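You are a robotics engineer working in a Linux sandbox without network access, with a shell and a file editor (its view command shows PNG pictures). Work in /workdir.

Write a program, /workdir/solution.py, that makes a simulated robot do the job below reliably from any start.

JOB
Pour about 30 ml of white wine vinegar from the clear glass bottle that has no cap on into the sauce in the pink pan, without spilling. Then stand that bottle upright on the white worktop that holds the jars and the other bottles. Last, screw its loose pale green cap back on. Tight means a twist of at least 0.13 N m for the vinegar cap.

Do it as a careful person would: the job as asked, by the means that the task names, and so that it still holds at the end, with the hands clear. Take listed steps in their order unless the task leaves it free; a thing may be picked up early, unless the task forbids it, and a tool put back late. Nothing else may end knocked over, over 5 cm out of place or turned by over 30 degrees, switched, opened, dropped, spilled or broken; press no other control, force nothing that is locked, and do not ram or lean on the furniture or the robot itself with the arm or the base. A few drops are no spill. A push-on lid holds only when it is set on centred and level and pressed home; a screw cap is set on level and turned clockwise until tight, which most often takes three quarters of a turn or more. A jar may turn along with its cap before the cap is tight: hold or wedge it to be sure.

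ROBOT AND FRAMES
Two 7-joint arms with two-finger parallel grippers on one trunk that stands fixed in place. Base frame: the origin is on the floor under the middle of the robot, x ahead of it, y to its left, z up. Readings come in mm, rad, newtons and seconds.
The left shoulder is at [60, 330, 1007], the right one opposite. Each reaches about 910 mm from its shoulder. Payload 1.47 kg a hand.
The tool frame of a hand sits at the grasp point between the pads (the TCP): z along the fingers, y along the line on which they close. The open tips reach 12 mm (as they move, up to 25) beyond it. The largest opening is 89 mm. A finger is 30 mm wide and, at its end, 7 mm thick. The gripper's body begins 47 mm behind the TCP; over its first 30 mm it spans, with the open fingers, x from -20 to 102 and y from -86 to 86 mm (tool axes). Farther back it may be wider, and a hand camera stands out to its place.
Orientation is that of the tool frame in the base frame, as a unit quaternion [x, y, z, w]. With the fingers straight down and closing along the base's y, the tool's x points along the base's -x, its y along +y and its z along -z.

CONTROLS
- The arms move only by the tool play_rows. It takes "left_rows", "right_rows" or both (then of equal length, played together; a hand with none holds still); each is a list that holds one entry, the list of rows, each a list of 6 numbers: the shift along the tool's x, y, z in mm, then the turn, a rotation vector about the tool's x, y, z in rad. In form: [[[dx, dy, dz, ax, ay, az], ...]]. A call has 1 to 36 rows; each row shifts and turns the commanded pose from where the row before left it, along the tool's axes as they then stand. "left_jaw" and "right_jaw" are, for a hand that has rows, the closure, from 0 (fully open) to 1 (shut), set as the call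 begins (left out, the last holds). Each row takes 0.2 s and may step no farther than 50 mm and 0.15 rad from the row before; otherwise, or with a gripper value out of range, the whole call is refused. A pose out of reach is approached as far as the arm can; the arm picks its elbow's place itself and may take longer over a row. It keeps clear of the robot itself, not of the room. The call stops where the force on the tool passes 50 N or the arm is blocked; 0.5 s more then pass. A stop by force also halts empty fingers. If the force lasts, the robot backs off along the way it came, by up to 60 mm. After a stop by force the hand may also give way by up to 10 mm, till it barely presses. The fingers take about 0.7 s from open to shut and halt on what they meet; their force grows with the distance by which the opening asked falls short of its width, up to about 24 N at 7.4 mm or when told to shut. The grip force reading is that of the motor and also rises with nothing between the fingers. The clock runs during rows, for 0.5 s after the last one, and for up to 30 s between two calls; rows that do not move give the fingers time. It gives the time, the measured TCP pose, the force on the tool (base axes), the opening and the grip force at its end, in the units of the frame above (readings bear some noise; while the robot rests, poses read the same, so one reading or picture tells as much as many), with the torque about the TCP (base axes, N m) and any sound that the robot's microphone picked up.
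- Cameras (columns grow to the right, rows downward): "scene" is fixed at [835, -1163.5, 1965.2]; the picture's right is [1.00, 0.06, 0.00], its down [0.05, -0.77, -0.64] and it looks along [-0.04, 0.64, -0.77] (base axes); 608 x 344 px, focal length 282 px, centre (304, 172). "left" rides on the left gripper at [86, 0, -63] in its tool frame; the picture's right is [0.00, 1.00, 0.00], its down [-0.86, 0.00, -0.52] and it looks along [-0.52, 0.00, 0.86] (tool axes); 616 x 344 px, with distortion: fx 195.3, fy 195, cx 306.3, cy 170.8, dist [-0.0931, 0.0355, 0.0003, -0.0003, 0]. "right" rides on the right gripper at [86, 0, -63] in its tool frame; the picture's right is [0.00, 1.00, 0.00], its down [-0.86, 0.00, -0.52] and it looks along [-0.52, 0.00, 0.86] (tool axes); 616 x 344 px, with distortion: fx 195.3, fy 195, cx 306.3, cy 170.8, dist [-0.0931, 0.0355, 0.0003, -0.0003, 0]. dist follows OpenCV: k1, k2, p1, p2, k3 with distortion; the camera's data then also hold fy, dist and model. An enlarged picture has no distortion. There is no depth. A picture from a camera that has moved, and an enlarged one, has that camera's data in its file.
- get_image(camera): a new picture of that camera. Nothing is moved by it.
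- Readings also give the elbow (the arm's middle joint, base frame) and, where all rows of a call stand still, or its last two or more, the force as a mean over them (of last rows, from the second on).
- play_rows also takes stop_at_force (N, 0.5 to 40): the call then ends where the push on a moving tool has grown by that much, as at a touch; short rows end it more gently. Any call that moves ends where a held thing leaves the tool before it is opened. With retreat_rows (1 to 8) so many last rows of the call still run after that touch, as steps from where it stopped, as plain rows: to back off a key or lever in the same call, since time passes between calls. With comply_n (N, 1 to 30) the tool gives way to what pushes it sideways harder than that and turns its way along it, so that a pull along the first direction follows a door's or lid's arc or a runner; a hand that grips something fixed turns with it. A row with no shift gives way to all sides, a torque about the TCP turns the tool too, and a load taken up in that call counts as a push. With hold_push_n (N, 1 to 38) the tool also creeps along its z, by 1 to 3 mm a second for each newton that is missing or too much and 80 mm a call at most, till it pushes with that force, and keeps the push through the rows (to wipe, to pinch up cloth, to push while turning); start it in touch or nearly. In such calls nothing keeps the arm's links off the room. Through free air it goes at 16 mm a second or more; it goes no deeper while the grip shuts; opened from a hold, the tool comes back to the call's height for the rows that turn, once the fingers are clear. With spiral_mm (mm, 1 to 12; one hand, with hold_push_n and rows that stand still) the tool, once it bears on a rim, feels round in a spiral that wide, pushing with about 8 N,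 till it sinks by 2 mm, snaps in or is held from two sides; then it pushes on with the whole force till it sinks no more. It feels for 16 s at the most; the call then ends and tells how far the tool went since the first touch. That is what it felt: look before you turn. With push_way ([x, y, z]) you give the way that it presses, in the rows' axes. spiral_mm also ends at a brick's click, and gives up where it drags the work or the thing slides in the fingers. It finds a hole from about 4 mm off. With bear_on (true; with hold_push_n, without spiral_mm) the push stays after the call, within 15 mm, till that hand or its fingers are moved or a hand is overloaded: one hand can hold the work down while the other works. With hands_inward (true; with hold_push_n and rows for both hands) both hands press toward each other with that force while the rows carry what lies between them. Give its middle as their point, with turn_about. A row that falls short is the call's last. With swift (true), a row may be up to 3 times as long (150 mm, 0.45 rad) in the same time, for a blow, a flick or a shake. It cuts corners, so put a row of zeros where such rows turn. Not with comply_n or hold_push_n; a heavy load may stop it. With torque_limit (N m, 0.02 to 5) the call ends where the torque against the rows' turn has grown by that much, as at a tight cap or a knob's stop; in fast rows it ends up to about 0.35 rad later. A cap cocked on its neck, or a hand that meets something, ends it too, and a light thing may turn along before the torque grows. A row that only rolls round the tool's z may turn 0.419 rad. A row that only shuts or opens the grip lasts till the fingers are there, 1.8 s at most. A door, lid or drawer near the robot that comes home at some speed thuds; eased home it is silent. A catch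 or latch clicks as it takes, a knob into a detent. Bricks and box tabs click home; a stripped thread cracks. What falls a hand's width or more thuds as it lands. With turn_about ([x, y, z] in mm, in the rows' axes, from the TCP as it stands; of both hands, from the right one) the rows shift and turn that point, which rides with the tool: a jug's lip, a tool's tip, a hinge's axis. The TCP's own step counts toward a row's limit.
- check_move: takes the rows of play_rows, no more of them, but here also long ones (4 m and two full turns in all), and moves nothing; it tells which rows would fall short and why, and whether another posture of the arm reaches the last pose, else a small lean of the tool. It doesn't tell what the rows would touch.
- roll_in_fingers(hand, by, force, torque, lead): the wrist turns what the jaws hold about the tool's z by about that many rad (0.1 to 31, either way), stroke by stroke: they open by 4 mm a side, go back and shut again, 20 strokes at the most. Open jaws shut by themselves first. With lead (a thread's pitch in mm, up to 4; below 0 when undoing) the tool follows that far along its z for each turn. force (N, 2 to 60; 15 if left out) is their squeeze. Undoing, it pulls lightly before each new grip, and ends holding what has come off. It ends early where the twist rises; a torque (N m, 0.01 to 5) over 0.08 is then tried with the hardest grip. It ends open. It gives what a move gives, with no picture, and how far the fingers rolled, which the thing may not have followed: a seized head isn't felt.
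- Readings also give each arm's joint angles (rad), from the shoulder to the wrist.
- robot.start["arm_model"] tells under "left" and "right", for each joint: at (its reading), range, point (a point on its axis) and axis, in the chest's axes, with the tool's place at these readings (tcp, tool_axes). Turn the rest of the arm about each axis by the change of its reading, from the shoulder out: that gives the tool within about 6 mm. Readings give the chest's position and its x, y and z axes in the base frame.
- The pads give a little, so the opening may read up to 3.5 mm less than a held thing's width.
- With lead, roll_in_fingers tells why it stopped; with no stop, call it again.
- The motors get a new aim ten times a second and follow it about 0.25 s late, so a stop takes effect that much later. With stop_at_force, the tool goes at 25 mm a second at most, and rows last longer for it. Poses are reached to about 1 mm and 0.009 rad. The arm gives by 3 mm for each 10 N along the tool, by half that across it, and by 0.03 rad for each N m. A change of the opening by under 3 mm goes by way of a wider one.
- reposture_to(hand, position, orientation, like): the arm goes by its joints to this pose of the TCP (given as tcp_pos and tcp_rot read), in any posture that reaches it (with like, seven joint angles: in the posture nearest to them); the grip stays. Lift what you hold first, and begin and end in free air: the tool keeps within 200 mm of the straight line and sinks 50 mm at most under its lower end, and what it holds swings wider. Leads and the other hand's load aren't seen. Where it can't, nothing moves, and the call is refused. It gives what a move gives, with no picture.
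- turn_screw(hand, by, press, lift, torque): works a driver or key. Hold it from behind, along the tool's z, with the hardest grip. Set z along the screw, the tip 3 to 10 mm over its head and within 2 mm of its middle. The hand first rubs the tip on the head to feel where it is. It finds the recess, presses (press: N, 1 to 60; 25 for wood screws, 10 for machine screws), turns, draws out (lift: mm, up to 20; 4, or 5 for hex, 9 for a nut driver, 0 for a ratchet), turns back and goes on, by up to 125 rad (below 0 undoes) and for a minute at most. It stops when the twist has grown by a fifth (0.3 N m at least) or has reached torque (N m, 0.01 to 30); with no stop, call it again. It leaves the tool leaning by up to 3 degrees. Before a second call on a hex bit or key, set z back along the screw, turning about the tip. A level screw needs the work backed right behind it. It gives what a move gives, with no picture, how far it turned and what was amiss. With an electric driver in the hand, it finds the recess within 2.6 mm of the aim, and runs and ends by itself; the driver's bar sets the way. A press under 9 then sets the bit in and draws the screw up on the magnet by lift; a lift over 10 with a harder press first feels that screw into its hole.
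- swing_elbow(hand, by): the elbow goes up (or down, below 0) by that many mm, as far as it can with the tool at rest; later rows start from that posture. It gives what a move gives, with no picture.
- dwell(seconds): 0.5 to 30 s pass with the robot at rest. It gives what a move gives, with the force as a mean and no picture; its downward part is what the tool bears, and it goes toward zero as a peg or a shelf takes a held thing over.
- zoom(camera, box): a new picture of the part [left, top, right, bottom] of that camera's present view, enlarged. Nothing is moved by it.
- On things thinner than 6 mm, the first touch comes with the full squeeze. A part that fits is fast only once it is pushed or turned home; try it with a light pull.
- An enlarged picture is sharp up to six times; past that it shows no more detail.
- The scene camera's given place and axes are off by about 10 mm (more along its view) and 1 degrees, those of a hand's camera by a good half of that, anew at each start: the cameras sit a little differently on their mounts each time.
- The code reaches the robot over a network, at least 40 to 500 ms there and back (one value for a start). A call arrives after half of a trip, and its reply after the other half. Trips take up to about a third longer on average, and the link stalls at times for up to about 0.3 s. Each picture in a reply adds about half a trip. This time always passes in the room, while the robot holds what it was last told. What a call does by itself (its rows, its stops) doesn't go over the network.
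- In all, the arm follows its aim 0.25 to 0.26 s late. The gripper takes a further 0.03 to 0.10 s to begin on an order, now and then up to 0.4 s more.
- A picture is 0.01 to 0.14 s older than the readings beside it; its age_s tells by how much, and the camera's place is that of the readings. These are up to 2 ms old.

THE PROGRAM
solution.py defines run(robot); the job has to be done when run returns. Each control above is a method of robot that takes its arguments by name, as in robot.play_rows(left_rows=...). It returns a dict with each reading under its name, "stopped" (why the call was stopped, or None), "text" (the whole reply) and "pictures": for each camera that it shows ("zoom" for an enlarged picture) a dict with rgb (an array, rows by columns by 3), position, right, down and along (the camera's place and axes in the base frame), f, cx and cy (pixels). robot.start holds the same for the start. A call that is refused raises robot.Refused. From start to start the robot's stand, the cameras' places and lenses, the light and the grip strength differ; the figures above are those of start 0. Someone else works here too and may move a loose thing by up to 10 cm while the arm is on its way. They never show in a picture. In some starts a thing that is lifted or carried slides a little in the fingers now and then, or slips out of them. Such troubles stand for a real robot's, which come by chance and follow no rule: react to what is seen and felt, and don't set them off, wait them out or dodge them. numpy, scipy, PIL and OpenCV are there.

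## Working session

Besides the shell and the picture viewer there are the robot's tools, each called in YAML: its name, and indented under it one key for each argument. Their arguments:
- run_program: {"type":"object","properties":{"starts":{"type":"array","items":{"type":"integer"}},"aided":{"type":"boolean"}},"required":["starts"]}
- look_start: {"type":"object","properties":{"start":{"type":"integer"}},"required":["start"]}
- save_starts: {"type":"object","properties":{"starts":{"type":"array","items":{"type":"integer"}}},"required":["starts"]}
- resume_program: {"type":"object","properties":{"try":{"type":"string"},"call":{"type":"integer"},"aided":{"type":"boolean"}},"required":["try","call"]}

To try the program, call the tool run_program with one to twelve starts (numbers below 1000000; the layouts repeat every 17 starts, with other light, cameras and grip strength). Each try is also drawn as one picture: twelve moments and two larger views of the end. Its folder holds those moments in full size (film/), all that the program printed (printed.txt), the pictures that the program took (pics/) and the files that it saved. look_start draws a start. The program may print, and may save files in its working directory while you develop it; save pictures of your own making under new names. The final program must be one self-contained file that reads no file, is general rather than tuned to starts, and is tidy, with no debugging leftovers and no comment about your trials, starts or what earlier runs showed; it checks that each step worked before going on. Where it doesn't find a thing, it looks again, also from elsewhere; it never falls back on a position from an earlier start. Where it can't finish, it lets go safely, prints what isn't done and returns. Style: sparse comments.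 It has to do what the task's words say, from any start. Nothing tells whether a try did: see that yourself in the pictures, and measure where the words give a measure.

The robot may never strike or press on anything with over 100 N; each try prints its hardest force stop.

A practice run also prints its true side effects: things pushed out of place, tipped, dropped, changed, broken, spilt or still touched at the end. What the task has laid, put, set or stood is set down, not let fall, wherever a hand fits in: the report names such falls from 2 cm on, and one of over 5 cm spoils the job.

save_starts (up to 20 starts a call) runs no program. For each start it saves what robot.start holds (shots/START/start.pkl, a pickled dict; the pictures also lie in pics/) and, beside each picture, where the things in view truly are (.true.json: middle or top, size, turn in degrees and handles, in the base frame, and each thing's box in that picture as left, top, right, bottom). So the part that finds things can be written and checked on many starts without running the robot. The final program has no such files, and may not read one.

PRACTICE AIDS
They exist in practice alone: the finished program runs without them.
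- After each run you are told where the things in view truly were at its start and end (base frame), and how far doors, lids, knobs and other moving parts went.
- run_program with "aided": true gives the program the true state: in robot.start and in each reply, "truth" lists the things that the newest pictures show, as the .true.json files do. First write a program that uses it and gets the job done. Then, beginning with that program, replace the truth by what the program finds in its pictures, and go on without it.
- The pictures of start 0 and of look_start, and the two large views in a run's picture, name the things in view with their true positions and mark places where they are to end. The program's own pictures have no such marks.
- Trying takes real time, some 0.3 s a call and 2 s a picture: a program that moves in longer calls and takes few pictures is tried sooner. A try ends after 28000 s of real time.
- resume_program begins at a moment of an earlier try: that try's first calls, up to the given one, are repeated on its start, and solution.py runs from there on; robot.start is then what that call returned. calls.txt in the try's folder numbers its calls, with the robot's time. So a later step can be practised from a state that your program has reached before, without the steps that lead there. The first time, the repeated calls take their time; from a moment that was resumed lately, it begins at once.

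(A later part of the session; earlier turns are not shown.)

```bash
cd /workdir; ls; ls dev; wc -l dev/main.py; cat dev/main.py
```

```text
dev
pics
runs
shots
solution.py
start0
col.py
col2.py
e1.py
e2.py
e3.py
e4.py
e5.py
k2.py
k3.py
k4.py
k5.py
kin.py
lib.py
main.py
main_v1.py
mk.sh
mont.py
mounts.pkl
ov.py
st.py
t1.py
t2.py
t3.py
t4.py
t5.py
t6.py
t7.py
tri.py
v0.py
v1.py
v2.py
v3.py
vis.py
wrap.py
866 dev/main.py
"""Pour 30 ml of vinegar into the pan, stand the bottle on the worktop and screw its cap on.

The left hand handles the bottle, the right hand the cap. Lengths are in mm, in the base frame.
"""
import cv2
import numpy as np
from scipy.ndimage import distance_transform_edt, map_coordinates
from scipy.spatial.transform import Rotation

UP = np.array([0.0, 0.0, 1.0])
UPRIGHT = np.eye(3)
WORKSPACE = np.array([[250, -750, 840], [1000, 750, 1060]])

DOSE_ML = 30.0
GRAMS_PER_ML = 1.01
ML_PER_DEGREE = 10.5        # what the bottle gives for each degree of tilt once it runs
LIKELY_ONSET = 89.9         # the tilt at which it begins to run when filled to its shoulder
WEIGHING_NOISE_G = 3.0      # of the wrist's mean force over 30 s
CAP_TORQUE = 0.25

BOTTLE_HEIGHT, BOTTLE_RADIUS, GRIP_HEIGHT = 166.0, 26.5, 68.0
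CAP_SEAT = 156.0            # the loose cap's lower edge over the bottle's foot
CAP_DEPTH = 27.5            # the held cap's lower edge beyond the TCP
BODY_GAP, BODY_OR_NECK_GAP, CAP_GAP = (47, 56), (15, 60), (31, 39)
PAN_RADIUS = 138.0
ATTEMPTS = 10

# Postures of the left arm for a level hand: elbow inward, wrist above the hand.
TAKING_POSTURE = [2.3, 0.52, -1.1, 2.3, -0.85, 1.55, 2.4]
PLACING_POSTURE = [1.84, 0.55, -1.13, 1.91, -1.67, 0.74, 2.39]


class Setback(Exception):
    """A step did not work; another attempt may."""


class Failure(Exception):
    """The job cannot be finished."""


# ---------------------------------------------------------------- geometry

def unit(vectors):
    return vectors / (np.linalg.norm(vectors, axis=-1, keepdims=True) + 1e-12)


def turn(vector):
    return Rotation.from_rotvec(vector).as_matrix()


def level_axes(yaw, pitch=0.0, roll=0.0):
    """Tool axes with the fingers level along `yaw` (degrees) and the camera on top."""
    ahead = np.array([[0, 0, 1], [0, -1, 0], [1, 0, 0]])
    return Rotation.from_euler("ZYX", [yaw, pitch, roll], degrees=True).as_matrix() @ ahead


def down_axes(yaw, tilt=0.0):
    """Tool axes with the fingers down and the camera looking along `yaw`, raised by `tilt`."""
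    return level_axes(yaw, 90 - tilt, 180)


def eased(count):
    part = np.arange(1, count + 1) / count
    return part * part * (3 - 2 * part)


# ---------------------------------------------------------------- pictures

def white_of(rgb):
    """The colour of the brightest plain surface in view."""
    img = cv2.GaussianBlur(rgb[:len(rgb) * 4 // 5].astype(np.float32), (0, 0), 1.5)
    level = img.mean(2)
    plain = cv2.morphologyEx(level, cv2.MORPH_GRADIENT, np.ones((7, 7))) < 0.1 * level
    plain &= img.max(2) < 252
    return np.median(img[plain & (level > 0.9 * np.sort(level[plain])[-1500:][0])], axis=0)


class Tint:
    """Ranges of warmth log(R/B), greenness log(G/sqrt(RB)) and brightness (white is 1).

    `edge` weighs R, G and B into a signal that falls at the border of a patch of this tint."""

    def __init__(self, warm, green, level, edge=(0, 1, 0)):
        self.ranges, self.edge = (warm, green, level), np.array(edge, np.float32)


class View:
    """A white-balanced picture. `mount` is the camera's shift and turn from its given place, in its own axes."""

    def __init__(self, picture, white, mount):
        self.mount = mount
        self.position, self.focal = np.array(picture["position"]), picture["f"]
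        self.axes = np.c_[picture["right"], picture["down"], picture["along"]]
        self.centre = np.array([picture["cx"], picture["cy"]])
        self.size = np.array(picture["rgb"].shape[1::-1])
        smooth = cv2.GaussianBlur(picture["rgb"].astype(np.float32), (0, 0), 1.2)
        self.img, self.glare = smooth / white, smooth.max(2) > 245
        red, green, blue = np.log(self.img + 0.05).transpose(2, 0, 1)
        self.channels = red - blue, green - (red + blue) / 2, self.img.mean(2)
        self.outlines = {}

    def camera(self, mount):
        return self.position + self.axes @ mount[:3], self.axes @ turn(mount[3:])

    def rays(self, pixels, mount=None):
        origin, axes = self.camera(self.mount if mount is None else mount)
        return origin, unit(np.c_[(pixels - self.centre) / self.focal, np.ones(len(pixels))] @ axes.T)

    def project(self, points):
        origin, axes = self.camera(self.mount)
        local = (points - origin) @ axes
        return local[..., :2] / np.maximum(local[..., 2:], 1e-3) * self.focal + self.centre

    def mask(self, tint):
        within = [(values > low) & (values < high) for values, (low, high) in zip(self.channels, tint.ranges)]
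        return cv2.morphologyEx(np.all(within, axis=0).astype(np.uint8), cv2.MORPH_OPEN, np.ones((3, 3)))

    def outline(self, tint):
        """The border of each patch of the tint, its points moved to where the tint falls off fastest."""
        if tint not in self.outlines:
            signal, steps, borders = self.img @ tint.edge, np.arange(-6, 6.01, 0.25), []
            for contour in cv2.findContours(self.mask(tint), cv2.RETR_EXTERNAL, cv2.CHAIN_APPROX_NONE)[0]:
                if len(contour) < 20:
                    continue
                points = contour[:, 0].astype(float)
                normals = unit(np.roll(points, -5, 0) - np.roll(points, 5, 0)) @ [[0, 1], [-1, 0]]
                lines = points[:, None] + steps[:, None] * normals[:, None]
                values = map_coordinates(signal, [lines[..., 1], lines[..., 0]], order=1, mode="nearest")
                fall = values[:, :-8] - values[:, 8:]
                weight = np.clip(fall - 0.7 * fall.max(1, keepdims=True), 0, None) + 1e-9
                inside = ((points > 2) & (points < self.size - 3)).all(1)
                if inside.sum() >= 12:
                    borders.append((points + normals * (weight @ steps[4:-4] / weight.sum(1))[:, None])[inside])
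            self.outlines[tint] = borders
        return self.outlines[tint]


class Solid:
    """A tinted solid of revolution, given by (radius, height) from the bottom up."""
    CELL, SPAN = 0.25, 70

    def __init__(self, profile, tint):
        radii, heights = np.array(profile, float).T
        self.tint, self.grain = tint, 0.4
        self.middle = UP * (heights[0] + heights[-1]) / 2
        self.radius = np.hypot(radii, heights - self.middle[2]).max()
        r, z = np.meshgrid(np.arange(0, self.SPAN, self.CELL),
                           np.arange(-self.SPAN, self.SPAN, self.CELL) + self.middle[2])
        corners = np.array([(0, heights[0]), *profile, (0, heights[-1])], float)
        field = np.inf
        for start, edge in zip(corners, np.diff(corners, axis=0)):
            part = np.clip(((r - start[0]) * edge[0] + (z - start[1]) * edge[1]) / (edge @ edge), 0, 1)
            field = np.minimum(field, np.hypot(r - start[0] - part * edge[0], z - start[1] - part * edge[1]))
        self.field = np.where(r < np.interp(z, heights, radii, -1, -1), -field, field)

    def miss(self, origin, rays):
        """By how much each ray (in the solid's frame) misses it, and at what length it is nearest."""
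        start = origin - self.middle
        lengths = -(start * rays).sum(1)[:, None] + np.linspace(-self.radius, self.radius, 100)
        x, y, z = np.moveaxis(start[..., None, :] + lengths[..., None] * rays[:, None], -1, 0)
        cells = [(z + self.SPAN) / self.CELL, np.hypot(x, y) / self.CELL]
        gaps = map_coordinates(self.field, cells, order=1, mode="nearest")
        return gaps.min(1), lengths[np.arange(len(rays)), gaps.argmin(1)]


class Rim:
    """The level, round opening of a vessel that is tinted inside."""

    def __init__(self, radius, tint):
        self.radius, self.tint, self.grain, self.middle = radius, tint, 2.0, np.zeros(3)

    def miss(self, origin, rays):
        lengths = origin[..., 2] / np.maximum(-rays[:, 2], 0.05)
        points = (origin + lengths[:, None] * rays)[:, :2]
        along = (unit(points) * rays[:, :2]).sum(1)
        foreshortening = np.abs(rays[:, 2]) / np.hypot(along, rays[:, 2])
        return (np.linalg.norm(points, axis=1) - self.radius) * foreshortening, lengths


class Thing:
    """Solids on one axis; a search looks for the last one.

    `field` is the half height of a close look. Only outlines within `half_width` of the axis, along y, count."""

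    def __init__(self, name, solids, field, least_support, half_width=np.inf, confirm=lambda view, foot: True):
        self.name, self.solids, self.field, self.half_width = name, solids, field, half_width
        self.least_support, self.confirm = least_support, confirm
        self.middle = np.mean([solid.middle for solid in solids], axis=0)


def holds_sauce(view, rim):
    bottom = rim + np.mgrid[-70:71:10, -70:71:10, -60:-59].reshape(3, -1).T
    columns, rows = view.project(bottom).clip(0, view.size - 1).astype(int).T
    return view.mask(SAUCE)[rows, columns].mean() > 0.1


GREENNESS, WARMTH = (-0.5, 1, -0.5), (1, 0, -1)
SLEEVE = Solid([(18.8, 119), (16.9, 124), (16.7, 148.5)], Tint((-0.08, 0.14), (0.052, 0.2), (0.15, 9), GREENNESS))
SPOUT = Solid([(13.8, 152.5), (13.8, 155), (9.7, 158.5), (9.7, 162), (10.2, 165), (9.5, 166)],
              Tint((0.14, 0.45), (0.012, 0.12), (0.15, 9), WARMTH))
BOTTLE = Thing("open vinegar bottle", [SLEEVE, SPOUT], 50, 0.34)
CAP = Thing("pale green cap", [Solid([(17.8, 0), (17.8, 15), (16.8, 16)],
                                     Tint((-0.03, 0.28), (0.065, 0.3), (0.06, 9), GREENNESS))], 42, 0.5)
HELD_CAP = Thing(CAP.name, CAP.solids, 42, 0.28, half_width=14)      # the pads reflect its green
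PAN = Thing("pan", [Rim(PAN_RADIUS, Tint((-0.22, 0.02), (0.012, 0.09), (0.12, 0.9)))], 190, 0.3,
            confirm=holds_sauce)
SAUCE = Tint((0.6, 9), (-0.6, 0.1), (0.02, 0.4))
WORKTOP = Tint((-0.07, 0.07), (-0.035, 0.035), (0.5, 9))


class Fit:
    """Where a thing's foot has to be for its solids to touch the rays through their outlines."""

    def __init__(self, thing, foot, axes, mount, outlines):
        self.thing, self.foot, self.axes = thing, np.array(foot, float), axes
        self.mount, self.outlines, self.support = mount.copy(), outlines, 0.0

    @classmethod
    def in_view(cls, thing, view, foot, axes, slack=10, height_known=False):
        outlines = []
        for solid in thing.solids:
            pixels = np.vstack([np.zeros((0, 2)), *view.outline(solid.tint)])
            origin, rays = view.rays(pixels)
            sight = foot + axes @ solid.middle - origin
            aside = (rays @ sight)[:, None] * rays - sight
            pixels = pixels[(np.linalg.norm(aside, axis=1) < 1.15 * solid.radius + 10)
                            & (np.abs(aside @ axes[:, 1]) < thing.half_width)]
            if len(pixels) >= 12:
                outlines.append((view, solid, pixels))
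        return cls(thing, foot, axes, view.mount, outlines).solve(slack, height_known=height_known)

    @classmethod
    def joint(cls, fits):
        """One place, and the camera's mount, from the points that the single fits agree with."""
        last = fits[-1]
        outlines = [outline for fit in fits for outline in fit.outlines]
        return cls(last.thing, last.foot, last.axes, last.mount, outlines).solve(50, calibrate=True)

    def solve(self, slack, calibrate=False, height_known=False):
        """Reweighted Gauss-Newton; the tolerance for stray points shrinks from `slack` grains to one."""
        spread = np.r_[200, 200, 1 if height_known else 200, np.repeat([10, 0.012], 3) * calibrate] + 1e-9
        state = np.r_[0, 0, 0, self.mount * calibrate]
        for grains in np.geomspace(slack, 0.5, 20).clip(1):
            normal, push = np.diag(spread ** -2.0), -state / spread ** 2
            for view, solid, pixels in self.outlines:
                gap, slope = self.linearise(view, solid, pixels[::1 + len(pixels) // 120])
                scale = grains * solid.grain
                weight = 0.1 / solid.grain ** 2 / (1 + (gap / scale / 1.5) ** 2) ** 2
                normal += slope.T * weight @ slope
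                push -= slope.T @ (weight * gap)
            step = np.linalg.solve(normal, push)
            state += step
            self.foot += step[:3]
            self.mount += step[3:]
        self.keep_agreeing()
        return self

    def local_rays(self, view, pixels):
        origin, rays = view.rays(pixels, self.mount)
        return (origin - self.foot) @ self.axes, rays @ self.axes

    def linearise(self, view, solid, pixels):
        origin, rays = self.local_rays(view, pixels)
        gap, length = solid.miss(origin, rays)
        across = unit(np.cross(rays, self.axes.T @ view.axes[:, 0]))
        outward = unit(sum(way * (solid.miss(origin + 0.2 * way, rays)[0] - gap)[:, None]
                           for way in (across, np.cross(rays, across))))
        to_camera = self.axes.T @ view.axes
        return gap, np.c_[-outward @ self.axes.T, outward @ to_camera,
                          np.cross(rays * length[:, None], outward) @ to_camera]

    def keep_agreeing(self):
        """Drops the stray points; the support is the share of the outline that the worst view bears out."""
        kept, lengths = [], {view: 0.0 for view, _, _ in self.outlines}
        for view, solid, pixels in self.outlines:
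            gap, length = solid.miss(*self.local_rays(view, pixels))
            pixel = length / view.focal / (1 + (((pixels - view.centre) / view.focal) ** 2).sum(1)) ** 0.75
            near = np.abs(gap) < 1.5 * solid.grain + pixel
            lengths[view] += pixel[near].sum()
            if near.any():
                kept.append((view, solid, pixels[near]))
        self.outlines = kept
        self.support = min(lengths.values(), default=0) / sum(5 * solid.radius for solid in self.thing.solids)


def guesses(thing, view):
    """A place for each patch of the thing's tint, from its direction and its apparent size."""
    solid, places = thing.solids[-1], []
    for border in sorted(view.outline(solid.tint), key=len, reverse=True):
        origin, rays = view.rays(border[::1 + len(border) // 80])
        apart = np.linalg.norm(rays[:, None] - rays, axis=2)
        first, second = np.unravel_index(apart.argmax(), apart.shape)
        place = origin + unit(rays[first] + rays[second]) * 1.9 * solid.radius / apart.max() - solid.middle
        if (np.abs(place - place.clip(*WORKSPACE)) < 60).all():
            places.append(place)
    return places[:8]


def bare_spot(view, centre, least_room, cost):
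    """The roomiest place, less its cost, on the bare worktop around `centre`."""
    bare = cv2.morphologyEx(view.mask(WORKTOP) | view.glare, cv2.MORPH_CLOSE, np.ones((3, 3)))
    bare[len(bare) // 2:] = 0       # the fingers and what they hold
    points = centre + np.mgrid[-200:201:4, -200:201:4, 0:1][..., 0].transpose(1, 2, 0)
< truncated lines 346-584 >
...whatever state a setback has left."""
        self.raise_right_hand()
        if not self.poured:
            self.lift_bottle()
            self.pour()
        if not self.right.holds(CAP_GAP):
            self.lift_bottle()
            self.left.move(*self.pouring_pose(0), step=30)
            self.take_cap()
        if not (self.standing and self.left.holds(BODY_GAP)):
            self.lift_bottle()
            self.stand_bottle()
        self.screw_cap()

    # -- taking the bottle and letting it go

    def survey_stove(self):
        """Finds the pan and the bottle from above, then brings the left hand level in front of the bottle."""
        left = self.left
        foot = left.find(BOTTLE, self.STOVE_LOOKOUTS).foot
        pan = left.scan(PAN) or left.find(PAN, self.STOVE_LOOKOUTS[::-1])
        yaw = left.bearing(foot) + 35
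        poses = [down_axes(yaw + 170), down_axes(yaw), down_axes(yaw + 85, 30), down_axes(yaw + 170)]
        left.go_and_look(foot + 235 * UP, down_axes(yaw + 85))
        self.bottle = left.survey(BOTTLE, foot, [(150 * UP - 85 * axes[:, 2], axes) for axes in poses])
        pan.mount = left.mount.copy()
        self.pan = pan.solve(10).foot
        axes = level_axes(self.taking_yaw())
        grip = self.bottle + GRIP_HEIGHT * UP
        left.move(grip - 120 * axes[:, 2] + 190 * UP)
        left.reposture(grip - 110 * axes[:, 2] + 90 * UP, axes, TAKING_POSTURE)

    def taking_yaw(self):
        """From the robot's side, but turned toward the pan if a fingertip would meet its wall."""
        if self.on_worktop:
            return self.PLACING_YAW

        def clearance(yaw):
            tips = self.bottle + [[0, -55, 25], [0, 55, 25]] @ level_axes(yaw).T
            return min(*np.linalg.norm((tips - self.pan)[:, :2], axis=1), PAN_RADIUS + 30)

        return max(self.left.bearing(self.bottle) + np.arange(68, 30, -6), key=clearance)

    def grip_bottle(self):
        """Goes in by stages, with a look after each."""
        left = self.left
        if left.axes[2, 2] < -0.7:
            self.survey_stove()
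        yaw = self.taking_yaw()
        behind = self.bottle + 170 * UP - 150 * level_axes(yaw)[:, 2]
        fit = left.inspect(BOTTLE, self.bottle) or left.scan(BOTTLE)
        self.bottle = (fit or left.find(BOTTLE, [(behind, level_axes(yaw + aside)) for aside in (0, -25, 25)])).foot
        self.back_off()
        axes = level_axes(self.taking_yaw())
        for distance in (95, 50, 0):
            left.move(self.bottle + GRIP_HEIGHT * UP - distance * axes[:, 2], axes, step=25, exact=not distance)
            before, self.bottle = self.bottle, left.track(BOTTLE, self.bottle).foot
            if np.linalg.norm(self.bottle - before) > 13:
                raise Setback("the bottle has been moved")
        left.set_jaw(1)
        if not left.holds(BODY_GAP):
            raise Setback("the fingers missed the bottle")
        self.foot_in_hand = left.to_tool(self.bottle) * [1, 0, 1]

    def back_off(self):
        left = self.left
        distance = min(95 - left.to_tool(self.bottle)[2], 120)
        if distance > 5:
            left.move(left.position - distance * left.axes[:, 2], step=25)

    def bottle_sits_well(self):
        """Sees where the bottle is in the hand by now; a little sliding is allowed for."""
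        left = self.left
        fit = left.holds(BODY_GAP) and left.inspect(BOTTLE, left.to_base(self.foot_in_hand), left.axes[:, [1, 2, 0]])
        if not fit:
            return False
        self.foot_in_hand = left.to_tool(fit.foot) * [1, 0, 1]
        return abs(self.foot_in_hand[0] + GRIP_HEIGHT) < 14 and abs(self.foot_in_hand[2]) < 15

    def check_bottle(self):
        if not self.bottle_sits_well():
            raise Setback("the bottle has slipped")

    def lift_bottle(self):
        """Ends with the bottle well held, upright and high enough to pass over the pan and the jars."""
        left = self.left
        self.turn_upright()
        if not self.bottle_sits_well():
            self.release_bottle()
            self.grip_bottle()
        rise = self.bottle[2] + 125 - left.to_base(self.foot_in_hand)[2]
        if rise > 15:
            self.standing = False
            left.move(left.position + rise * UP, step=25)
            self.check_bottle()

    def release_bottle(self):
        """Sets the bottle down where it last stood, however it hangs in the fingers, and backs off."""
        left = self.left
        if left.axes[2, 2] < -0.7:
            return
        self.turn_upright()
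        if left.holds(BODY_OR_NECK_GAP) and not self.standing:
            if np.linalg.norm((self.bottle - left.position)[:2]) > 25:
                height = self.bottle[2] + 125 + (90 if left.holds(BODY_GAP) else BOTTLE_HEIGHT)
                left.move(np.r_[left.position[:2], height], step=20)
                left.move(np.r_[self.bottle[:2], height], level_axes(self.taking_yaw()), step=20)
            if not left.touch_down(left.position[2] - self.bottle[2] - GRIP_HEIGHT + 15):
                raise Setback("nothing took the bottle's weight")
        if left.gap < 80:
            left.set_jaw(0)
        self.back_off()

    # -- pouring

    def pouring_pose(self, tilt):
        """The mouth is over the pan, short of its middle by the stream's throw, and the foot well above the rim."""
        yaw = self.left.bearing(self.pan) + 42
        axes = level_axes(yaw, 0, tilt)
        slant = np.radians(min(tilt, 90))
        height = 58 + BOTTLE_HEIGHT * np.cos(slant) + BOTTLE_RADIUS * np.sin(slant)
        mouth = self.pan + height * UP + 30 * level_axes(yaw, 0, -90)[:, 0]
        return mouth - axes @ (self.foot_in_hand + [BOTTLE_HEIGHT, 0, 0]), axes

    @property
    def tilt(self):
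        return np.degrees(np.arccos(self.left.axes[2, 0].clip(-1, 1)))

    def tilt_to(self, goal, degrees_a_row):
        start = self.tilt
        count = min(int(1.5 * abs(goal - start) / degrees_a_row) + 2, 36)
        self.left.follow([self.pouring_pose(start + part * (goal - start)) for part in eased(count)])

    def creep_to(self, goal):
        """The wrist moves in steps of half a degree; this ends on the one nearest to the goal."""
        if goal - self.tilt > 0.8:
            self.tilt_to(goal - 0.6, 1.2)
        for _ in range(10):
            if self.tilt < goal - 0.25:
                self.tilt_to(self.tilt + 0.2, 1.2)

    def turn_upright(self):
        if self.pan is not None and abs(self.left.axes[2, 1]) > 0.2:
            self.tilt_to(0, 6)

    def check_pan(self):
        """The right camera is not calibrated yet, so only a clear shift of the pan is taken up."""
        right = self.right
        right.go_and_look(*self.PAN_LOOKOUTS[0])
        fit = right.inspect(PAN, self.pan, height_known=True) or right.find(PAN, self.PAN_LOOKOUTS[::-1])
        if np.linalg.norm((fit.foot - self.pan)[:2]) > 30:
            self.pan[:2] = fit.foot[:2]
            self.left.move(*self.pouring_pose(0), step=30)

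    def pour(self):
        left, dose = self.left, self.dose
        left.move(*self.pouring_pose(0), step=30)
        self.check_pan()
        self.check_bottle()
        self.tilt_to(78, 6)
        self.check_bottle()
        while len(dose.weights) < 2:
            dose.add(self.tilt, left.weigh())
        self.check_bottle()
        for amount in [0.6 * DOSE_ML] + [DOSE_ML] * 5:
            self.creep_to(min(dose.onset + amount / ML_PER_DEGREE, max(self.tilt, LIKELY_ONSET) + 3))
            dose.add(self.tilt, left.weigh())
            if not left.holds(BODY_GAP):
                raise Setback("the bottle has slipped")
            self.poured = dose.poured > DOSE_ML - 3
            if self.poured:
                break
        print(f"Poured about {dose.poured:.0f} ml.")
        if not self.poured:
            raise Failure("the bottle gives too little")
        self.turn_upright()

    # -- taking the cap and letting it go

    def take_cap(self):
        right = self.right
        foot = (right.scan(CAP) or right.find(CAP, self.WORKTOP_LOOKOUTS)).foot
        yaw = right.bearing(foot) - 28
        axes, aslant = down_axes(yaw), down_axes(yaw, 30)
        poses = [(140 * UP, axes), (150 * UP, down_axes(yaw - 170)), (150 * UP, down_axes(yaw - 85)),
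                 (20 * UP - 120 * aslant[:, 2], aslant), (110 * UP, axes)]
        foot = right.survey(CAP, foot, poses)
        right.set_jaw(0.42)
        right.move(foot + 48 * UP, axes, step=20)
        before, foot = foot, right.track(CAP, foot).foot
        if np.linalg.norm(foot - before) > 8:
            raise Setback("the cap has been moved")
        right.move(np.r_[foot[:2], before[2] + 33], axes, step=10, exact=True)
        if not right.touch_down(22) or abs(right.position[2] - before[2] - 22) > 6:
            raise Setback("the fingers did not come down beside the cap")
        right.move(right.position + 5 * UP)
        right.set_jaw(1)
        if not right.holds(CAP_GAP):
            raise Setback("the fingers missed the cap")
        self.cap_in_hand = CAP_DEPTH * UP
        if self.worktop is None:
            self.worktop = right.to_base(self.cap_in_hand)
        right.move(right.reachable(right.position + 190 * UP, axes), step=30)
        self.check_cap()

    def check_cap(self):
        right = self.right
        axes = right.axes * [1, -1, -1]
        fit = right.holds(CAP_GAP) and right.inspect(HELD_CAP, right.to_base(self.cap_in_hand), axes)
        if not fit:
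            raise Setback("the cap has slipped")
        self.cap_in_hand = right.to_tool(fit.foot) * [1, 0, 1]

    def raise_right_hand(self):
        """Up above the jars and the bottle; an empty hand also opens and gets out of the way."""
        right = self.right
        loaded = right.holds(CAP_GAP)
        if not loaded and right.gap < 50:
            right.set_jaw(0.42)
        if right.position[2] < 1115:
            right.move(right.reachable(np.r_[right.position[:2], 1125], right.axes), step=20)
        if not loaded:
            if right.gap < 80:
                right.set_jaw(0)
            if right.axes[0, 0] > 0:        # a wrist turned far round has to go back the way it came
                right.go_and_look(right.position, down_axes(-80))
            right.move(*self.RIGHT_REST)

    def put_cap_down(self):
        right = self.right
        if not right.holds(CAP_GAP):
            return
        spot = self.find_room(24, lambda points: np.where(
            np.linalg.norm(points - self.bottle, axis=-1) < 140, np.inf, (right.reach(points) - 580).clip(0)))
        axes = down_axes(right.bearing(spot) - 28)
        right.move(np.r_[spot[:2], right.position[2]], axes, step=25)
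        right.touch_down(right.position[2] - spot[2] - 15)
        right.set_jaw(0.42)
        self.raise_right_hand()

    # -- standing the bottle and closing it

    def capping_axes(self, spot):
        return down_axes(self.right.bearing(spot) - 115)

    def find_room(self, least_room, cost):
        """Looks along the worktop from over it, where its white front cannot be taken for its top."""
        right = self.right
        for aside in (-40, -200, 80, -360):
            centre = self.worktop + [0, aside, 0]
            right.go_and_look(centre + 215 * UP, self.capping_axes(centre))
            spot = bare_spot(right.view(), centre, least_room,
                             lambda points: np.where(right.reach(points) < 598, cost(points), np.inf))
            if spot is not None:
                return spot
        raise Failure("there is no room on the worktop")

    def stand_bottle(self):
        left, right = self.left, self.right
        spot = self.find_room(36, lambda points: 2 * (right.reach(points) - 585).clip(0)
                              + (left.reach(points) - 720).clip(0))
        right.move(spot + [-5, -190, 215], self.capping_axes(spot), step=35)
        self.check_cap()
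        axes = level_axes(self.PLACING_YAW)
        above = spot - axes @ self.foot_in_hand + 130 * UP
        if np.linalg.norm(above - left.position) > 40:
            left.move(above + [-40, 130, 10], level_axes(15), step=30)
            self.check_bottle()
            left.reposture(above, axes, PLACING_POSTURE)
        self.bottle, self.on_worktop = spot, True
        self.check_bottle()
        left.move(spot - axes @ self.foot_in_hand + 25 * UP, axes, step=20, exact=True)
        self.check_bottle()
        if not left.touch_down(40) or abs(left.to_base(self.foot_in_hand)[2] - spot[2]) > 8:
            raise Setback("the bottle did not come down on the worktop")
        height = left.to_base(self.foot_in_hand)[2]

        # Let go once, so that the bottle settles flat, and take it again to hold it against the twist.
        left.set_jaw(0.25)
        self.bottle = np.r_[left.track(BOTTLE, left.to_base(self.foot_in_hand)).foot[:2], height]
        self.standing = True
        self.foot_in_hand = np.array([-GRIP_HEIGHT, 0, 0])
        left.move(left.to_base((left.to_tool(self.bottle) - self.foot_in_hand) * [1, 0, 1]), axes, step=10)
        left.set_jaw(1)
        self.check_bottle()

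    def seat_cap(self):
        """Sets the cap over the spout and lets it settle there."""
        right = self.right
        axes = self.capping_axes(self.bottle)
        hover = (BOTTLE_HEIGHT + 16 + self.cap_in_hand[2]) * UP
        right.move(self.bottle + hover - 35 * axes[:, 0], axes, step=30)
        fit = right.inspect(BOTTLE, self.bottle, height_known=True)
        if not fit:
            raise Setback("the bottle's neck is not in view")
        self.bottle[:2] = fit.foot[:2]
        right.move(self.bottle + hover, axes, step=15)
        self.check_cap()
        right.move(self.bottle + (BOTTLE_HEIGHT + 5) * UP - axes @ self.cap_in_hand, axes, step=10, exact=True)
        if not right.touch_down(24) or right.to_base(self.cap_in_hand)[2] - self.bottle[2] > CAP_SEAT + 5:
            raise Setback("the cap did not go over the spout")
        right.set_jaw(0.5)

    def screw_cap(self):
        right = self.right
        self.seat_cap()
        grip = self.bottle + (CAP_SEAT + CAP_DEPTH) * UP
        right.move(grip, self.capping_axes(self.bottle), exact=True)
        for _ in range(3):
            stopped = right.call("roll_in_fingers", hand="right", by=12, force=15, torque=CAP_TORQUE, lead=3)["stopped"]
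            if stopped:
                break
        right.move(grip + 30 * UP, step=15)
        fit = right.inspect(CAP, self.bottle + (CAP_SEAT - 3) * UP)
        self.capped = bool(fit) and "torque" in (stopped or "") and fit.foot[2] - self.bottle[2] < CAP_SEAT + 1
        if not self.capped:
            if fit:
                right.move(fit.foot + CAP_DEPTH * UP, self.capping_axes(self.bottle), step=10, exact=True)
                right.call("roll_in_fingers", hand="right", by=-15, force=24, lead=-3)
                self.cap_in_hand = CAP_DEPTH * UP
            raise Setback("the cap did not come tight")


def run(robot):
    Job(robot).run()
```

```bash
cd /workdir; sed -n 335,590p dev/main.py
```

```text
    def to_tool(self, point):
        return self.axes.T @ (point - self.position)

    def to_base(self, point):
        return self.position + self.axes @ point

    def bearing(self, point):
        return np.degrees(np.arctan2(point[1] - self.shoulder[1], point[0] - self.shoulder[0]))

    def reach(self, points):
        return np.linalg.norm((points - self.shoulder)[..., :2], axis=-1)

    def reachable(self, position, axes):
        """The position, drawn toward the shoulder as far as the arm's length requires."""
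        wrist = position - 247 * axes[:, 2] - self.shoulder
        farthest = np.sqrt(max(632 ** 2 - wrist[2] ** 2, 0)) + 76
        return position - max(np.linalg.norm(wrist[:2]) - farthest, 0) * unit(wrist * [1, 1, 0])

    def call(self, control, **arguments):
        reply = getattr(self.robot, control)(**arguments)
        self.readings.update(reply)
        return reply

    def play(self, poses, **options):
        rows, (position, axes) = [], (self.position, self.axes)
        for next_position, next_axes in poses:
            rows.append([*map(float, axes.T @ (next_position - position)),
                         *map(float, Rotation.from_matrix(axes.T @ next_axes).as_rotvec())])
            position, axes = next_position, next_axes
        return self.call("play_rows", **{self.name + "_rows": [rows]}, **options)

    def follow(self, poses, tolerance=15):
        stopped = self.play(poses)["stopped"]
        short = np.linalg.norm(self.position - poses[-1][0])
        if short > tolerance or (stopped and short > 4):
            raise Setback(f"the {self.name} hand fell {short:.0f} mm short ({stopped or 'out of reach'})")

    def move(self, position, axes=None, step=40.0, tolerance=15, exact=False):
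        """A straight, eased move of at most `step` mm a row."""
        start, start_axes = self.position, self.axes
        axes = start_axes if axes is None else axes
        rotation = Rotation.from_matrix(axes @ start_axes.T).as_rotvec()
        count = 1.5 * max(np.linalg.norm(position - start) / step, np.linalg.norm(rotation) / 0.14)
        self.follow([(start + part * (position - start), turn(part * rotation) @ start_axes)
                     for part in eased(min(int(count) + 1, 36))], tolerance)
        if exact and np.linalg.norm(self.position - position) > 1.2:
            self.move(position, axes)

    def go_and_look(self, position, axes):
        self.move(self.reachable(np.array(position, float), axes), axes, tolerance=80)

    def reposture(self, position, axes, like):
        reply = self.call("reposture_to", hand=self.name, position=position.tolist(), like=like,
                          orientation=Rotation.from_matrix(axes).as_quat().tolist())
        if np.linalg.norm(self.position - position) > 15:
            raise Setback(f"the {self.name} arm did not reach its posture ({reply['stopped']})")

    def touch_down(self, distance):
        """Sinks straight down; tells whether it met something."""
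        count = min(int(distance / 1.5) + 1, 36)
        poses = [(self.position - UP * distance * (i + 1) / count, self.axes) for i in range(count)]
        return bool(self.play(poses, stop_at_force=4)["stopped"])

    def set_jaw(self, closure):
        self.play([(self.position, self.axes)], **{self.name + "_jaw": closure})

    def weigh(self):
        return -self.call("dwell", seconds=30)[self.name + "_mean force"][2] / 0.00981

    def view(self, point=None, field=None):
        """The whole picture without distortion, or the part within `field` of a point."""
        size = np.array(self.lens["rgb"].shape[1::-1], float)
        centre, half = size / 2, size / 2
        if point is not None:
            local = self.sight.T @ (self.to_tool(point) - self.seat) - self.mount[:3]
            depth = max(local[2], 20)
            slope, (k1, k2) = local[:2] / depth, self.lens["dist"][:2]
            square = min(slope @ slope, 3)
            half = half * np.clip(field * self.lens["f"] / depth / half[1], 1 / 6, 1)
            centre = slope * (1 + k1 * square + k2 * square ** 2) * self.lens["f"] + [self.lens["cx"], self.lens["cy"]]
            centre = centre.clip(half, size - half)
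        reply = self.robot.zoom(camera=self.name, box=[*map(float, centre - half), *map(float, centre + half)])
        return View(reply["pictures"]["zoom"], self.white, self.mount)

    def inspect(self, thing, foot, axes=UPRIGHT, height_known=False):
        """A close look at where the thing is expected."""
        view = self.view(foot + axes @ thing.middle, thing.field)
        places = [foot] + [place for place in guesses(thing, view) if np.linalg.norm(place - foot) < 2 * thing.field]
        if height_known:
            places = [np.r_[place[:2], foot[2]] for place in places]
        fits = [Fit.in_view(thing, view, place, axes, slack, height_known) for place in places[:4] for slack in (3, 10)]
        fit = max(fits, key=lambda f: f.support)
        return fit if fit.support > thing.least_support and thing.confirm(view, fit.foot) else None

    def scan(self, thing):
        """Looks for the thing anywhere in the picture."""
        view = self.view()
        rough = [Fit.in_view(thing, view, place, UPRIGHT) for place in guesses(thing, view)]
        for candidate in sorted(rough, key=lambda f: -f.support)[:3]:
            fit = candidate.support > thing.least_support / 2 and self.inspect(thing, candidate.foot)
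            if fit and (fit.foot == fit.foot.clip(*WORKSPACE)).all():
                return fit
        return None

    def track(self, thing, foot):
        fit = self.inspect(thing, foot) or self.scan(thing)
        if not fit:
            raise Setback(f"the {thing.name} is no longer in view")
        return fit

    def find(self, thing, lookouts):
        for pose in lookouts:
            self.go_and_look(*pose)
            fit = self.scan(thing)
            if fit:
                return fit
        raise Failure(f"the {thing.name} was not found")

    def survey(self, thing, foot, poses):
        """Sees the thing from several sides, which also tells how the camera sits on its mount.

        The first and last pose face the same way, so their views agree unless it was moved in between."""
        fits = []
        for offset, axes in poses:
            self.go_and_look(foot + offset, axes)
            fits.append(self.track(thing, fits[-1].foot if fits else foot))
            if np.linalg.norm(fits[-1].foot - foot) > 50:
                raise Setback(f"the {thing.name} has been moved")
        joint = Fit.joint(fits)
        drift = np.linalg.norm((fits[0].foot - fits[-1].foot)[:2])
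        if drift > 5 or joint.support < 0.6 * min(fit.support for fit in fits):
            raise Setback(f"the views of the {thing.name} disagree")
        self.mount[:] = joint.mount
        return joint.foot


# ---------------------------------------------------------------- the job

class Dose:
    """Estimates what has been poured from the tilts reached and the weights felt after them."""

    def __init__(self):
        self.onsets = np.arange(80, 102, 0.02)
        self.prior = np.exp(-0.5 * ((self.onsets - LIKELY_ONSET) / 0.25) ** 2) + 0.002
        self.tilts, self.weights = [], []

    def add(self, tilt, weight):
        self.tilts.append(max([tilt, *self.tilts]))
        self.weights.append(weight)

    @property
    def onset(self):
        belief = self.prior
        if self.weights:
            full = self.weights + GRAMS_PER_ML * ML_PER_DEGREE * (self.tilts - self.onsets[:, None]).clip(0)
            misfit = full.var(axis=1) * len(self.weights) / WEIGHING_NOISE_G ** 2
            belief = belief * np.exp(-0.5 * (misfit - misfit.min()))
        return self.onsets[np.searchsorted(belief.cumsum(), belief.sum() / 2)]

    @property
    def poured(self):
        return ML_PER_DEGREE * max(max(self.tilts, default=0) - self.onset, 0)


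class Job:
    STOVE_LOOKOUTS = [((400, 200, 1230), down_axes(10, 10)), ((480, 220, 1220), down_axes(20, 15)),
                      ((400, 50, 1240), down_axes(0, 5)), ((430, 380, 1240), down_axes(20, 10))]
    PAN_LOOKOUTS = [((490, -60, 1190), turn([0.45, 0, 0]) @ down_axes(0)),
                    ((570, -80, 1180), turn([0.7, 0, 0]) @ down_axes(0))]
    WORKTOP_LOOKOUTS = [((500, -90, 1170), down_axes(-5, 10)), ((520, -330, 1170), down_axes(-20, 10)),
                        ((480, -20, 1190), down_axes(-60)), ((560, -200, 1150), down_axes(-130))]
    RIGHT_REST = np.array([430.0, -250, 1180]), down_axes(0)
    PLACING_YAW = 5

    def __init__(self, robot):
        readings = dict(robot.start)
        self.setbacks = Setback, robot.Refused
        self.left, self.right = Hand(robot, readings, "left"), Hand(robot, readings, "right")
        self.dose = Dose()
        self.pan = None                                 # the middle of its rim
        self.worktop = None                             # where the cap first lay
        self.bottle, self.on_worktop = None, False      # where its foot last stood
        self.foot_in_hand, self.cap_in_hand = np.array([-GRIP_HEIGHT, 0, 0]), CAP_DEPTH * UP
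        self.poured = self.standing = self.capped = False

    def run(self):
        for _ in range(ATTEMPTS):
            try:
                self.work()
                break
            except self.setbacks as setback:
                print("Setback:", setback)
            except Failure as failure:
                print("Giving up:", failure)
                break
        for let_go in (self.raise_right_hand, self.release_bottle, self.put_cap_down):
            try:
                let_go()
            except (Failure, *self.setbacks) as trouble:
                print("While letting go:", trouble)
        steps = {"pouring the vinegar": self.poured, "standing the bottle on the worktop": self.standing,
                 "screwing the cap on": self.capped}
        missing = [step for step, done in steps.items() if not done]
        print("Not done: " + ", ".join(missing) if missing else "Done.")

    def work(self):
        """Does what is left of the job, from whatever state a setback has left."""
        self.raise_right_hand()
        if not self.poured:
            self.lift_bottle()
            self.pour()
        if not self.right.holds(CAP_GAP):
            self.lift_bottle()
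            self.left.move(*self.pouring_pose(0), step=30)
            self.take_cap()
        if not (self.standing and self.left.holds(BODY_GAP)):
            self.lift_bottle()
            self.stand_bottle()
        self.screw_cap()

    # -- taking the bottle and letting it go

    def survey_stove(self):
        """Finds the pan and the bottle from above, then brings the left hand level in front of the bottle."""
        left = self.left
        foot = left.find(BOTTLE, self.STOVE_LOOKOUTS).foot
        pan = left.scan(PAN) or left.find(PAN, self.STOVE_LOOKOUTS[::-1])
        yaw = left.bearing(foot) + 35
        poses = [down_axes(yaw + 170), down_axes(yaw), down_axes(yaw + 85, 30), down_axes(yaw + 170)]
        left.go_and_look(foot + 235 * UP, down_axes(yaw + 85))
        self.bottle = left.survey(BOTTLE, foot, [(150 * UP - 85 * axes[:, 2], axes) for axes in poses])
        pan.mount = left.mount.copy()
        self.pan = pan.solve(10).foot
        axes = level_axes(self.taking_yaw())
        grip = self.bottle + GRIP_HEIGHT * UP
        left.move(grip - 120 * axes[:, 2] + 190 * UP)
        left.reposture(grip - 110 * axes[:, 2] + 90 * UP, axes, TAKING_POSTURE)

    def taking_yaw(self):
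        """From the robot's side, but turned toward the pan if a fingertip would meet its wall."""
        if self.on_worktop:
            return self.PLACING_YAW

        def clearance(yaw):
            tips = self.bottle + [[0, -55, 25], [0, 55, 25]] @ level_axes(yaw).T
            return min(*np.linalg.norm((tips - self.pan)[:, :2], axis=1), PAN_RADIUS + 30)

        return max(self.left.bearing(self.bottle) + np.arange(68, 30, -6), key=clearance)

    def grip_bottle(self):
        """Goes in by stages, with a look after each."""
        left = self.left
        if left.axes[2, 2] < -0.7:
            self.survey_stove()
        yaw = self.taking_yaw()
```

```bash
cd /workdir; cat dev/wrap.py; cat dev/mk.sh; cat dev/ov.py; ls runs | tail -30; ls runs/014_start7 | head -100
```

```text
# ======== dev wrapper
import pickle, io, sys, traceback, time, builtins
FAST=False
np.set_printoptions(precision=1, suppress=True, linewidth=200)
class Spy:
    def __init__(s, robot):
        s.r=robot; s.start=robot.start; s.Refused=robot.Refused; s.n=0; s.k=0; s.last=robot.start; s.truth={}; s.log=open('log.txt','w'); s.ask=None
    def say(s,*a): print(*a,file=s.log,flush=True)
    def __getattr__(s,name):
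        def f(**kw):
            s.k+=1
            if name=='dwell' and FAST: kw['seconds']=1
            r=getattr(s.r,name)(**kw)
            if 'left_tcp_pos' in r: s.last=r
            for t in r.get('truth') or []:
                if 'centre' in t: s.truth[t['name']]=t
            where='>'.join(fr.name for fr in traceback.extract_stack()[:-1] if fr.name not in ('run','work','call','play','follow','<module>','<lambda>','wrapped','main') and 'solution' in fr.filename)
            if name=='zoom':
                for t in r.get('truth') or []:
                    if 'centre' in t and t['name'] in ('vinegar bottle','vinegar cap') and t.get('tilt',0)>2: s.say('      TILT',t['name'],t['centre'],t['tilt'])
                s.n+=1; pic=dict(r['pictures']['zoom']); pic['reading']={k:v for k,v in s.last.items() if k not in('pictures','text','truth','arm_model')}; pic['truth']=r.get('truth'); pic['cam']=kw['camera']; pic['where']=where; pic['ask']=s.ask
                h=getattr(s.job,kw['camera']); pic['white']=h.white; pic['mount']=h.mount.copy()
                pickle.dump(pic,open(f'p{s.n:02d}.pkl','wb')); s.say(s.k,'pic',s.n,where)
            else:
                h=kw.get('hand') or ('right' if 'right_rows' in kw else 'left')
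                extra=[l for l in r['text'].split('\n') if not l.startswith(('left_','right_','time_s','chest','left joints','right joints','hardest','stops so'))]
                s.say(s.k,r['time_s'],where,h[0],np.array(r[h+'_tcp_pos']),'tilt %.2f'%np.degrees(np.arccos(np.clip(Rotation.from_quat(r['left_tcp_rot']).as_matrix()[2,0],-1,1))) if 'pour' in where else '',r[h+'_finger_gap'],r[h+'_finger_force'],np.round(r[h+'_joint angles'],1),r.get(h+'_mean force','') if name=='dwell' else '',[e[:110] for e in extra] or '')
                if 'passed' in r['text'] or 'blocked' in r['text'] or 'sound' in r['text']: s.say('!!!!!',r['text'])
            return r
        return f
def run(robot):
    spy=Spy(robot); job=spy.job=Job(spy)
    global print, WEIGHING_NOISE_G
    def print(*a,**k):
        builtins.print(*a,**k)
        if 'file' not in k: spy.say('#####',*a)
    if FAST: WEIGHING_NOISE_G=100
    ins=Hand.inspect; sur=Hand.survey
    def true(thing):
        t=spy.truth.get({'open vinegar bottle':'vinegar bottle','pale green cap':'vinegar cap','pan':'saute pan'}[thing.name])
        if t: return np.array(t['centre']),t['tilt']
        return None,None
    def err(thing,foot,axes=UPRIGHT):
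        c,tl=true(thing)
        if c is None: return ''
        return f"err {foot+axes@({BOTTLE:83*UP,CAP:8*UP,HELD_CAP:8*UP,PAN:np.array([-68,73,-36])}[thing])-c} tilt {tl}"
    def wrapped(self,thing,foot,axes=UPRIGHT,*a,**k):
        spy.ask=('held' if thing is HELD_CAP else thing.name,np.array(foot),np.array(axes),a,k); t0=time.process_time()
        f=ins(self,thing,foot,axes,*a,**k); spy.ask=None
        spy.say('     ',thing.name,'NONE' if not f else f'{f.foot} sup {f.support:.2f} tool {self.to_tool(f.foot)} {err(thing,f.foot,f.axes)} {time.process_time()-t0:.1f}s'); return f
    Hand.inspect=wrapped
    def wrapped(self,thing,*a,**k):
        f=sur(self,thing,*a,**k); spy.say('   SURVEY',f,err(thing,f),self.mount*[1,1,1,1e3,1e3,1e3]); return f
    Hand.survey=wrapped
    try: job.run()
    except Exception:
        spy.say(traceback.format_exc()); print(traceback.format_exc()[-300:])
    spy.say('dose',job.dose.tilts,np.array(job.dose.weights))
    Hand.inspect=ins; Hand.survey=sur
#!/bin/bash
# mk.sh [fast]
cd /workdir; cat dev/main.py dev/wrap.py > solution.py
[ "$1" = fast ] && sed -i 's/^FAST=False/FAST=True/' solution.py
python3 -c "import ast;ast.parse(open('solution.py').read())"; date
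import sys,pickle,cv2,numpy as np
sys.path.insert(0,'/workdir/dev')
import main as M
def load(f):
    p=pickle.load(open(f if f.endswith('pkl') else '/workdir/runs/'+f+'.pkl','rb')); return p,M.View(p,p['white'],p['mount'])
def draw(f,tints):
    p,v=load(f); im=np.ascontiguousarray(np.clip(v.img*220,0,255).astype(np.uint8)[:,:,::-1])
    for t,c in zip(tints,[(0,0,255),(255,0,0),(0,255,255)]):
        for b in v.outline(t):
            for x,y in b: cv2.circle(im,(int(round(x)),int(round(y))),0,c,-1)
    cv2.putText(im,f[-22:],(4,14),0,.45,(0,255,255),1)
    return im
def save(ims,cols=3,s=.85):
    while len(ims)%cols: ims.append(np.zeros_like(ims[0]))
    cv2.imwrite('/workdir/pics/m.png',cv2.resize(np.vstack([np.hstack(ims[i:i+cols]) for i in range(0,len(ims),cols)]),None,fx=s,fy=s,interpolation=cv2.INTER_AREA))
if __name__=='__main__':
    T={'b':[M.SLEEVE.tint,M.SPOUT.tint],'c':[M.CAP.solids[0].tint],'p':[M.PAN.solids[0].tint],'w':[M.WORKTOP]}
    save([draw(a[2:],T[a[0]]) for a in sys.argv[1:]])
006_start1
006_start2
006_start6
007_start6
008_start3
009_start4
009_start8
009_start9
010_start5
012_start10
012_start12
012_start14
012_start17
012_start23
012_start25
012_start34
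012_start4
013_start17
014_start11
014_start13
014_start15
014_start16
014_start18
014_start19
014_start20
014_start21
014_start22
014_start24
014_start26
014_start7
calls.txt
film
film.png
log.txt
p01.pkl
p02.pkl
p03.pkl
p04.pkl
p05.pkl
p06.pkl
p07.pkl
p08.pkl
p09.pkl
p10.pkl
p11.pkl
p12.pkl
p13.pkl
p14.pkl
p15.pkl
p16.pkl
p17.pkl
p18.pkl
p19.pkl
p20.pkl
p21.pkl
p22.pkl
p23.pkl
p24.pkl
p25.pkl
p26.pkl
p27.pkl
p28.pkl
p29.pkl
p30.pkl
p31.pkl
p32.pkl
p33.pkl
p34.pkl
p35.pkl
p36.pkl
p37.pkl
p38.pkl
pics
printed.txt
solution.py
```

```bash
cd /workdir; sed -n 285,335p dev/main.py; grep -h "find_room" runs/014_*/log.txt | grep pic | head -20; grep -n "find_room" runs/014_start7/log.txt
```

```text
def guesses(thing, view):
    """A place for each patch of the thing's tint, from its direction and its apparent size."""
    solid, places = thing.solids[-1], []
    for border in sorted(view.outline(solid.tint), key=len, reverse=True):
        origin, rays = view.rays(border[::1 + len(border) // 80])
        apart = np.linalg.norm(rays[:, None] - rays, axis=2)
        first, second = np.unravel_index(apart.argmax(), apart.shape)
        place = origin + unit(rays[first] + rays[second]) * 1.9 * solid.radius / apart.max() - solid.middle
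        if (np.abs(place - place.clip(*WORKSPACE)) < 60).all():
            places.append(place)
    return places[:8]


def bare_spot(view, centre, least_room, cost):
    """The roomiest place, less its cost, on the bare worktop around `centre`."""
    bare = cv2.morphologyEx(view.mask(WORKTOP) | view.glare, cv2.MORPH_CLOSE, np.ones((3, 3)))
    bare[len(bare) // 2:] = 0       # the fingers and what they hold
    points = centre + np.mgrid[-200:201:4, -200:201:4, 0:1][..., 0].transpose(1, 2, 0)
    free = map_coordinates(bare, view.project(points).transpose(2, 0, 1)[::-1], order=0)
    room = 4 * distance_transform_edt(np.pad(free, 1))[1:-1, 1:-1]
    score = np.where(room >= least_room, np.minimum(room, 56) - cost(points), -np.inf)
    return points.reshape(-1, 3)[score.argmax()] if np.isfinite(score.max()) else None


# ---------------------------------------------------------------- a hand and its camera

class Hand:
    def __init__(self, robot, readings, name):
        self.robot, self.readings, self.name = robot, readings, name
        self.shoulder = np.add(readings["chest position"], readings["arm_model"][name]["point"][0])
        self.lens = robot.start["pictures"][name]
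        self.white, self.mount = white_of(self.lens["rgb"]), np.zeros(6)
        self.seat = self.to_tool(self.lens["position"])
        self.sight = self.axes.T @ np.c_[self.lens["right"], self.lens["down"], self.lens["along"]]

    @property
    def position(self):
        return np.array(self.readings[self.name + "_tcp_pos"], float)

    @property
    def axes(self):
        return Rotation.from_quat(self.readings[self.name + "_tcp_rot"]).as_matrix()

    @property
    def gap(self):
        return self.readings[self.name + "_finger_gap"]

    def holds(self, widths):
        return widths[0] < self.gap < widths[1] and self.readings[self.name + "_finger_force"] > 8

73 pic 29 stand_bottle>find_room>view
74 pic 29 stand_bottle>find_room>view
71 pic 29 stand_bottle>find_room>view
73 pic 29 stand_bottle>find_room>view
75 pic 29 stand_bottle>find_room>view
87 pic 33 stand_bottle>find_room>view
70 pic 29 stand_bottle>find_room>view
73 pic 29 stand_bottle>find_room>view
74 pic 29 stand_bottle>find_room>view
73 pic 29 stand_bottle>find_room>view
72 pic 29 stand_bottle>find_room>view
74 pic 29 stand_bottle>find_room>view
115:73 173.3 stand_bottle>find_room>go_and_look>move r [ 531.4  -89.6 1124.7]  35.3 21.0 [ 0.8  0.2 -0.4  1.3  0.1  1.6 -1.2]  
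117:74 pic 29 stand_bottle>find_room>view
```

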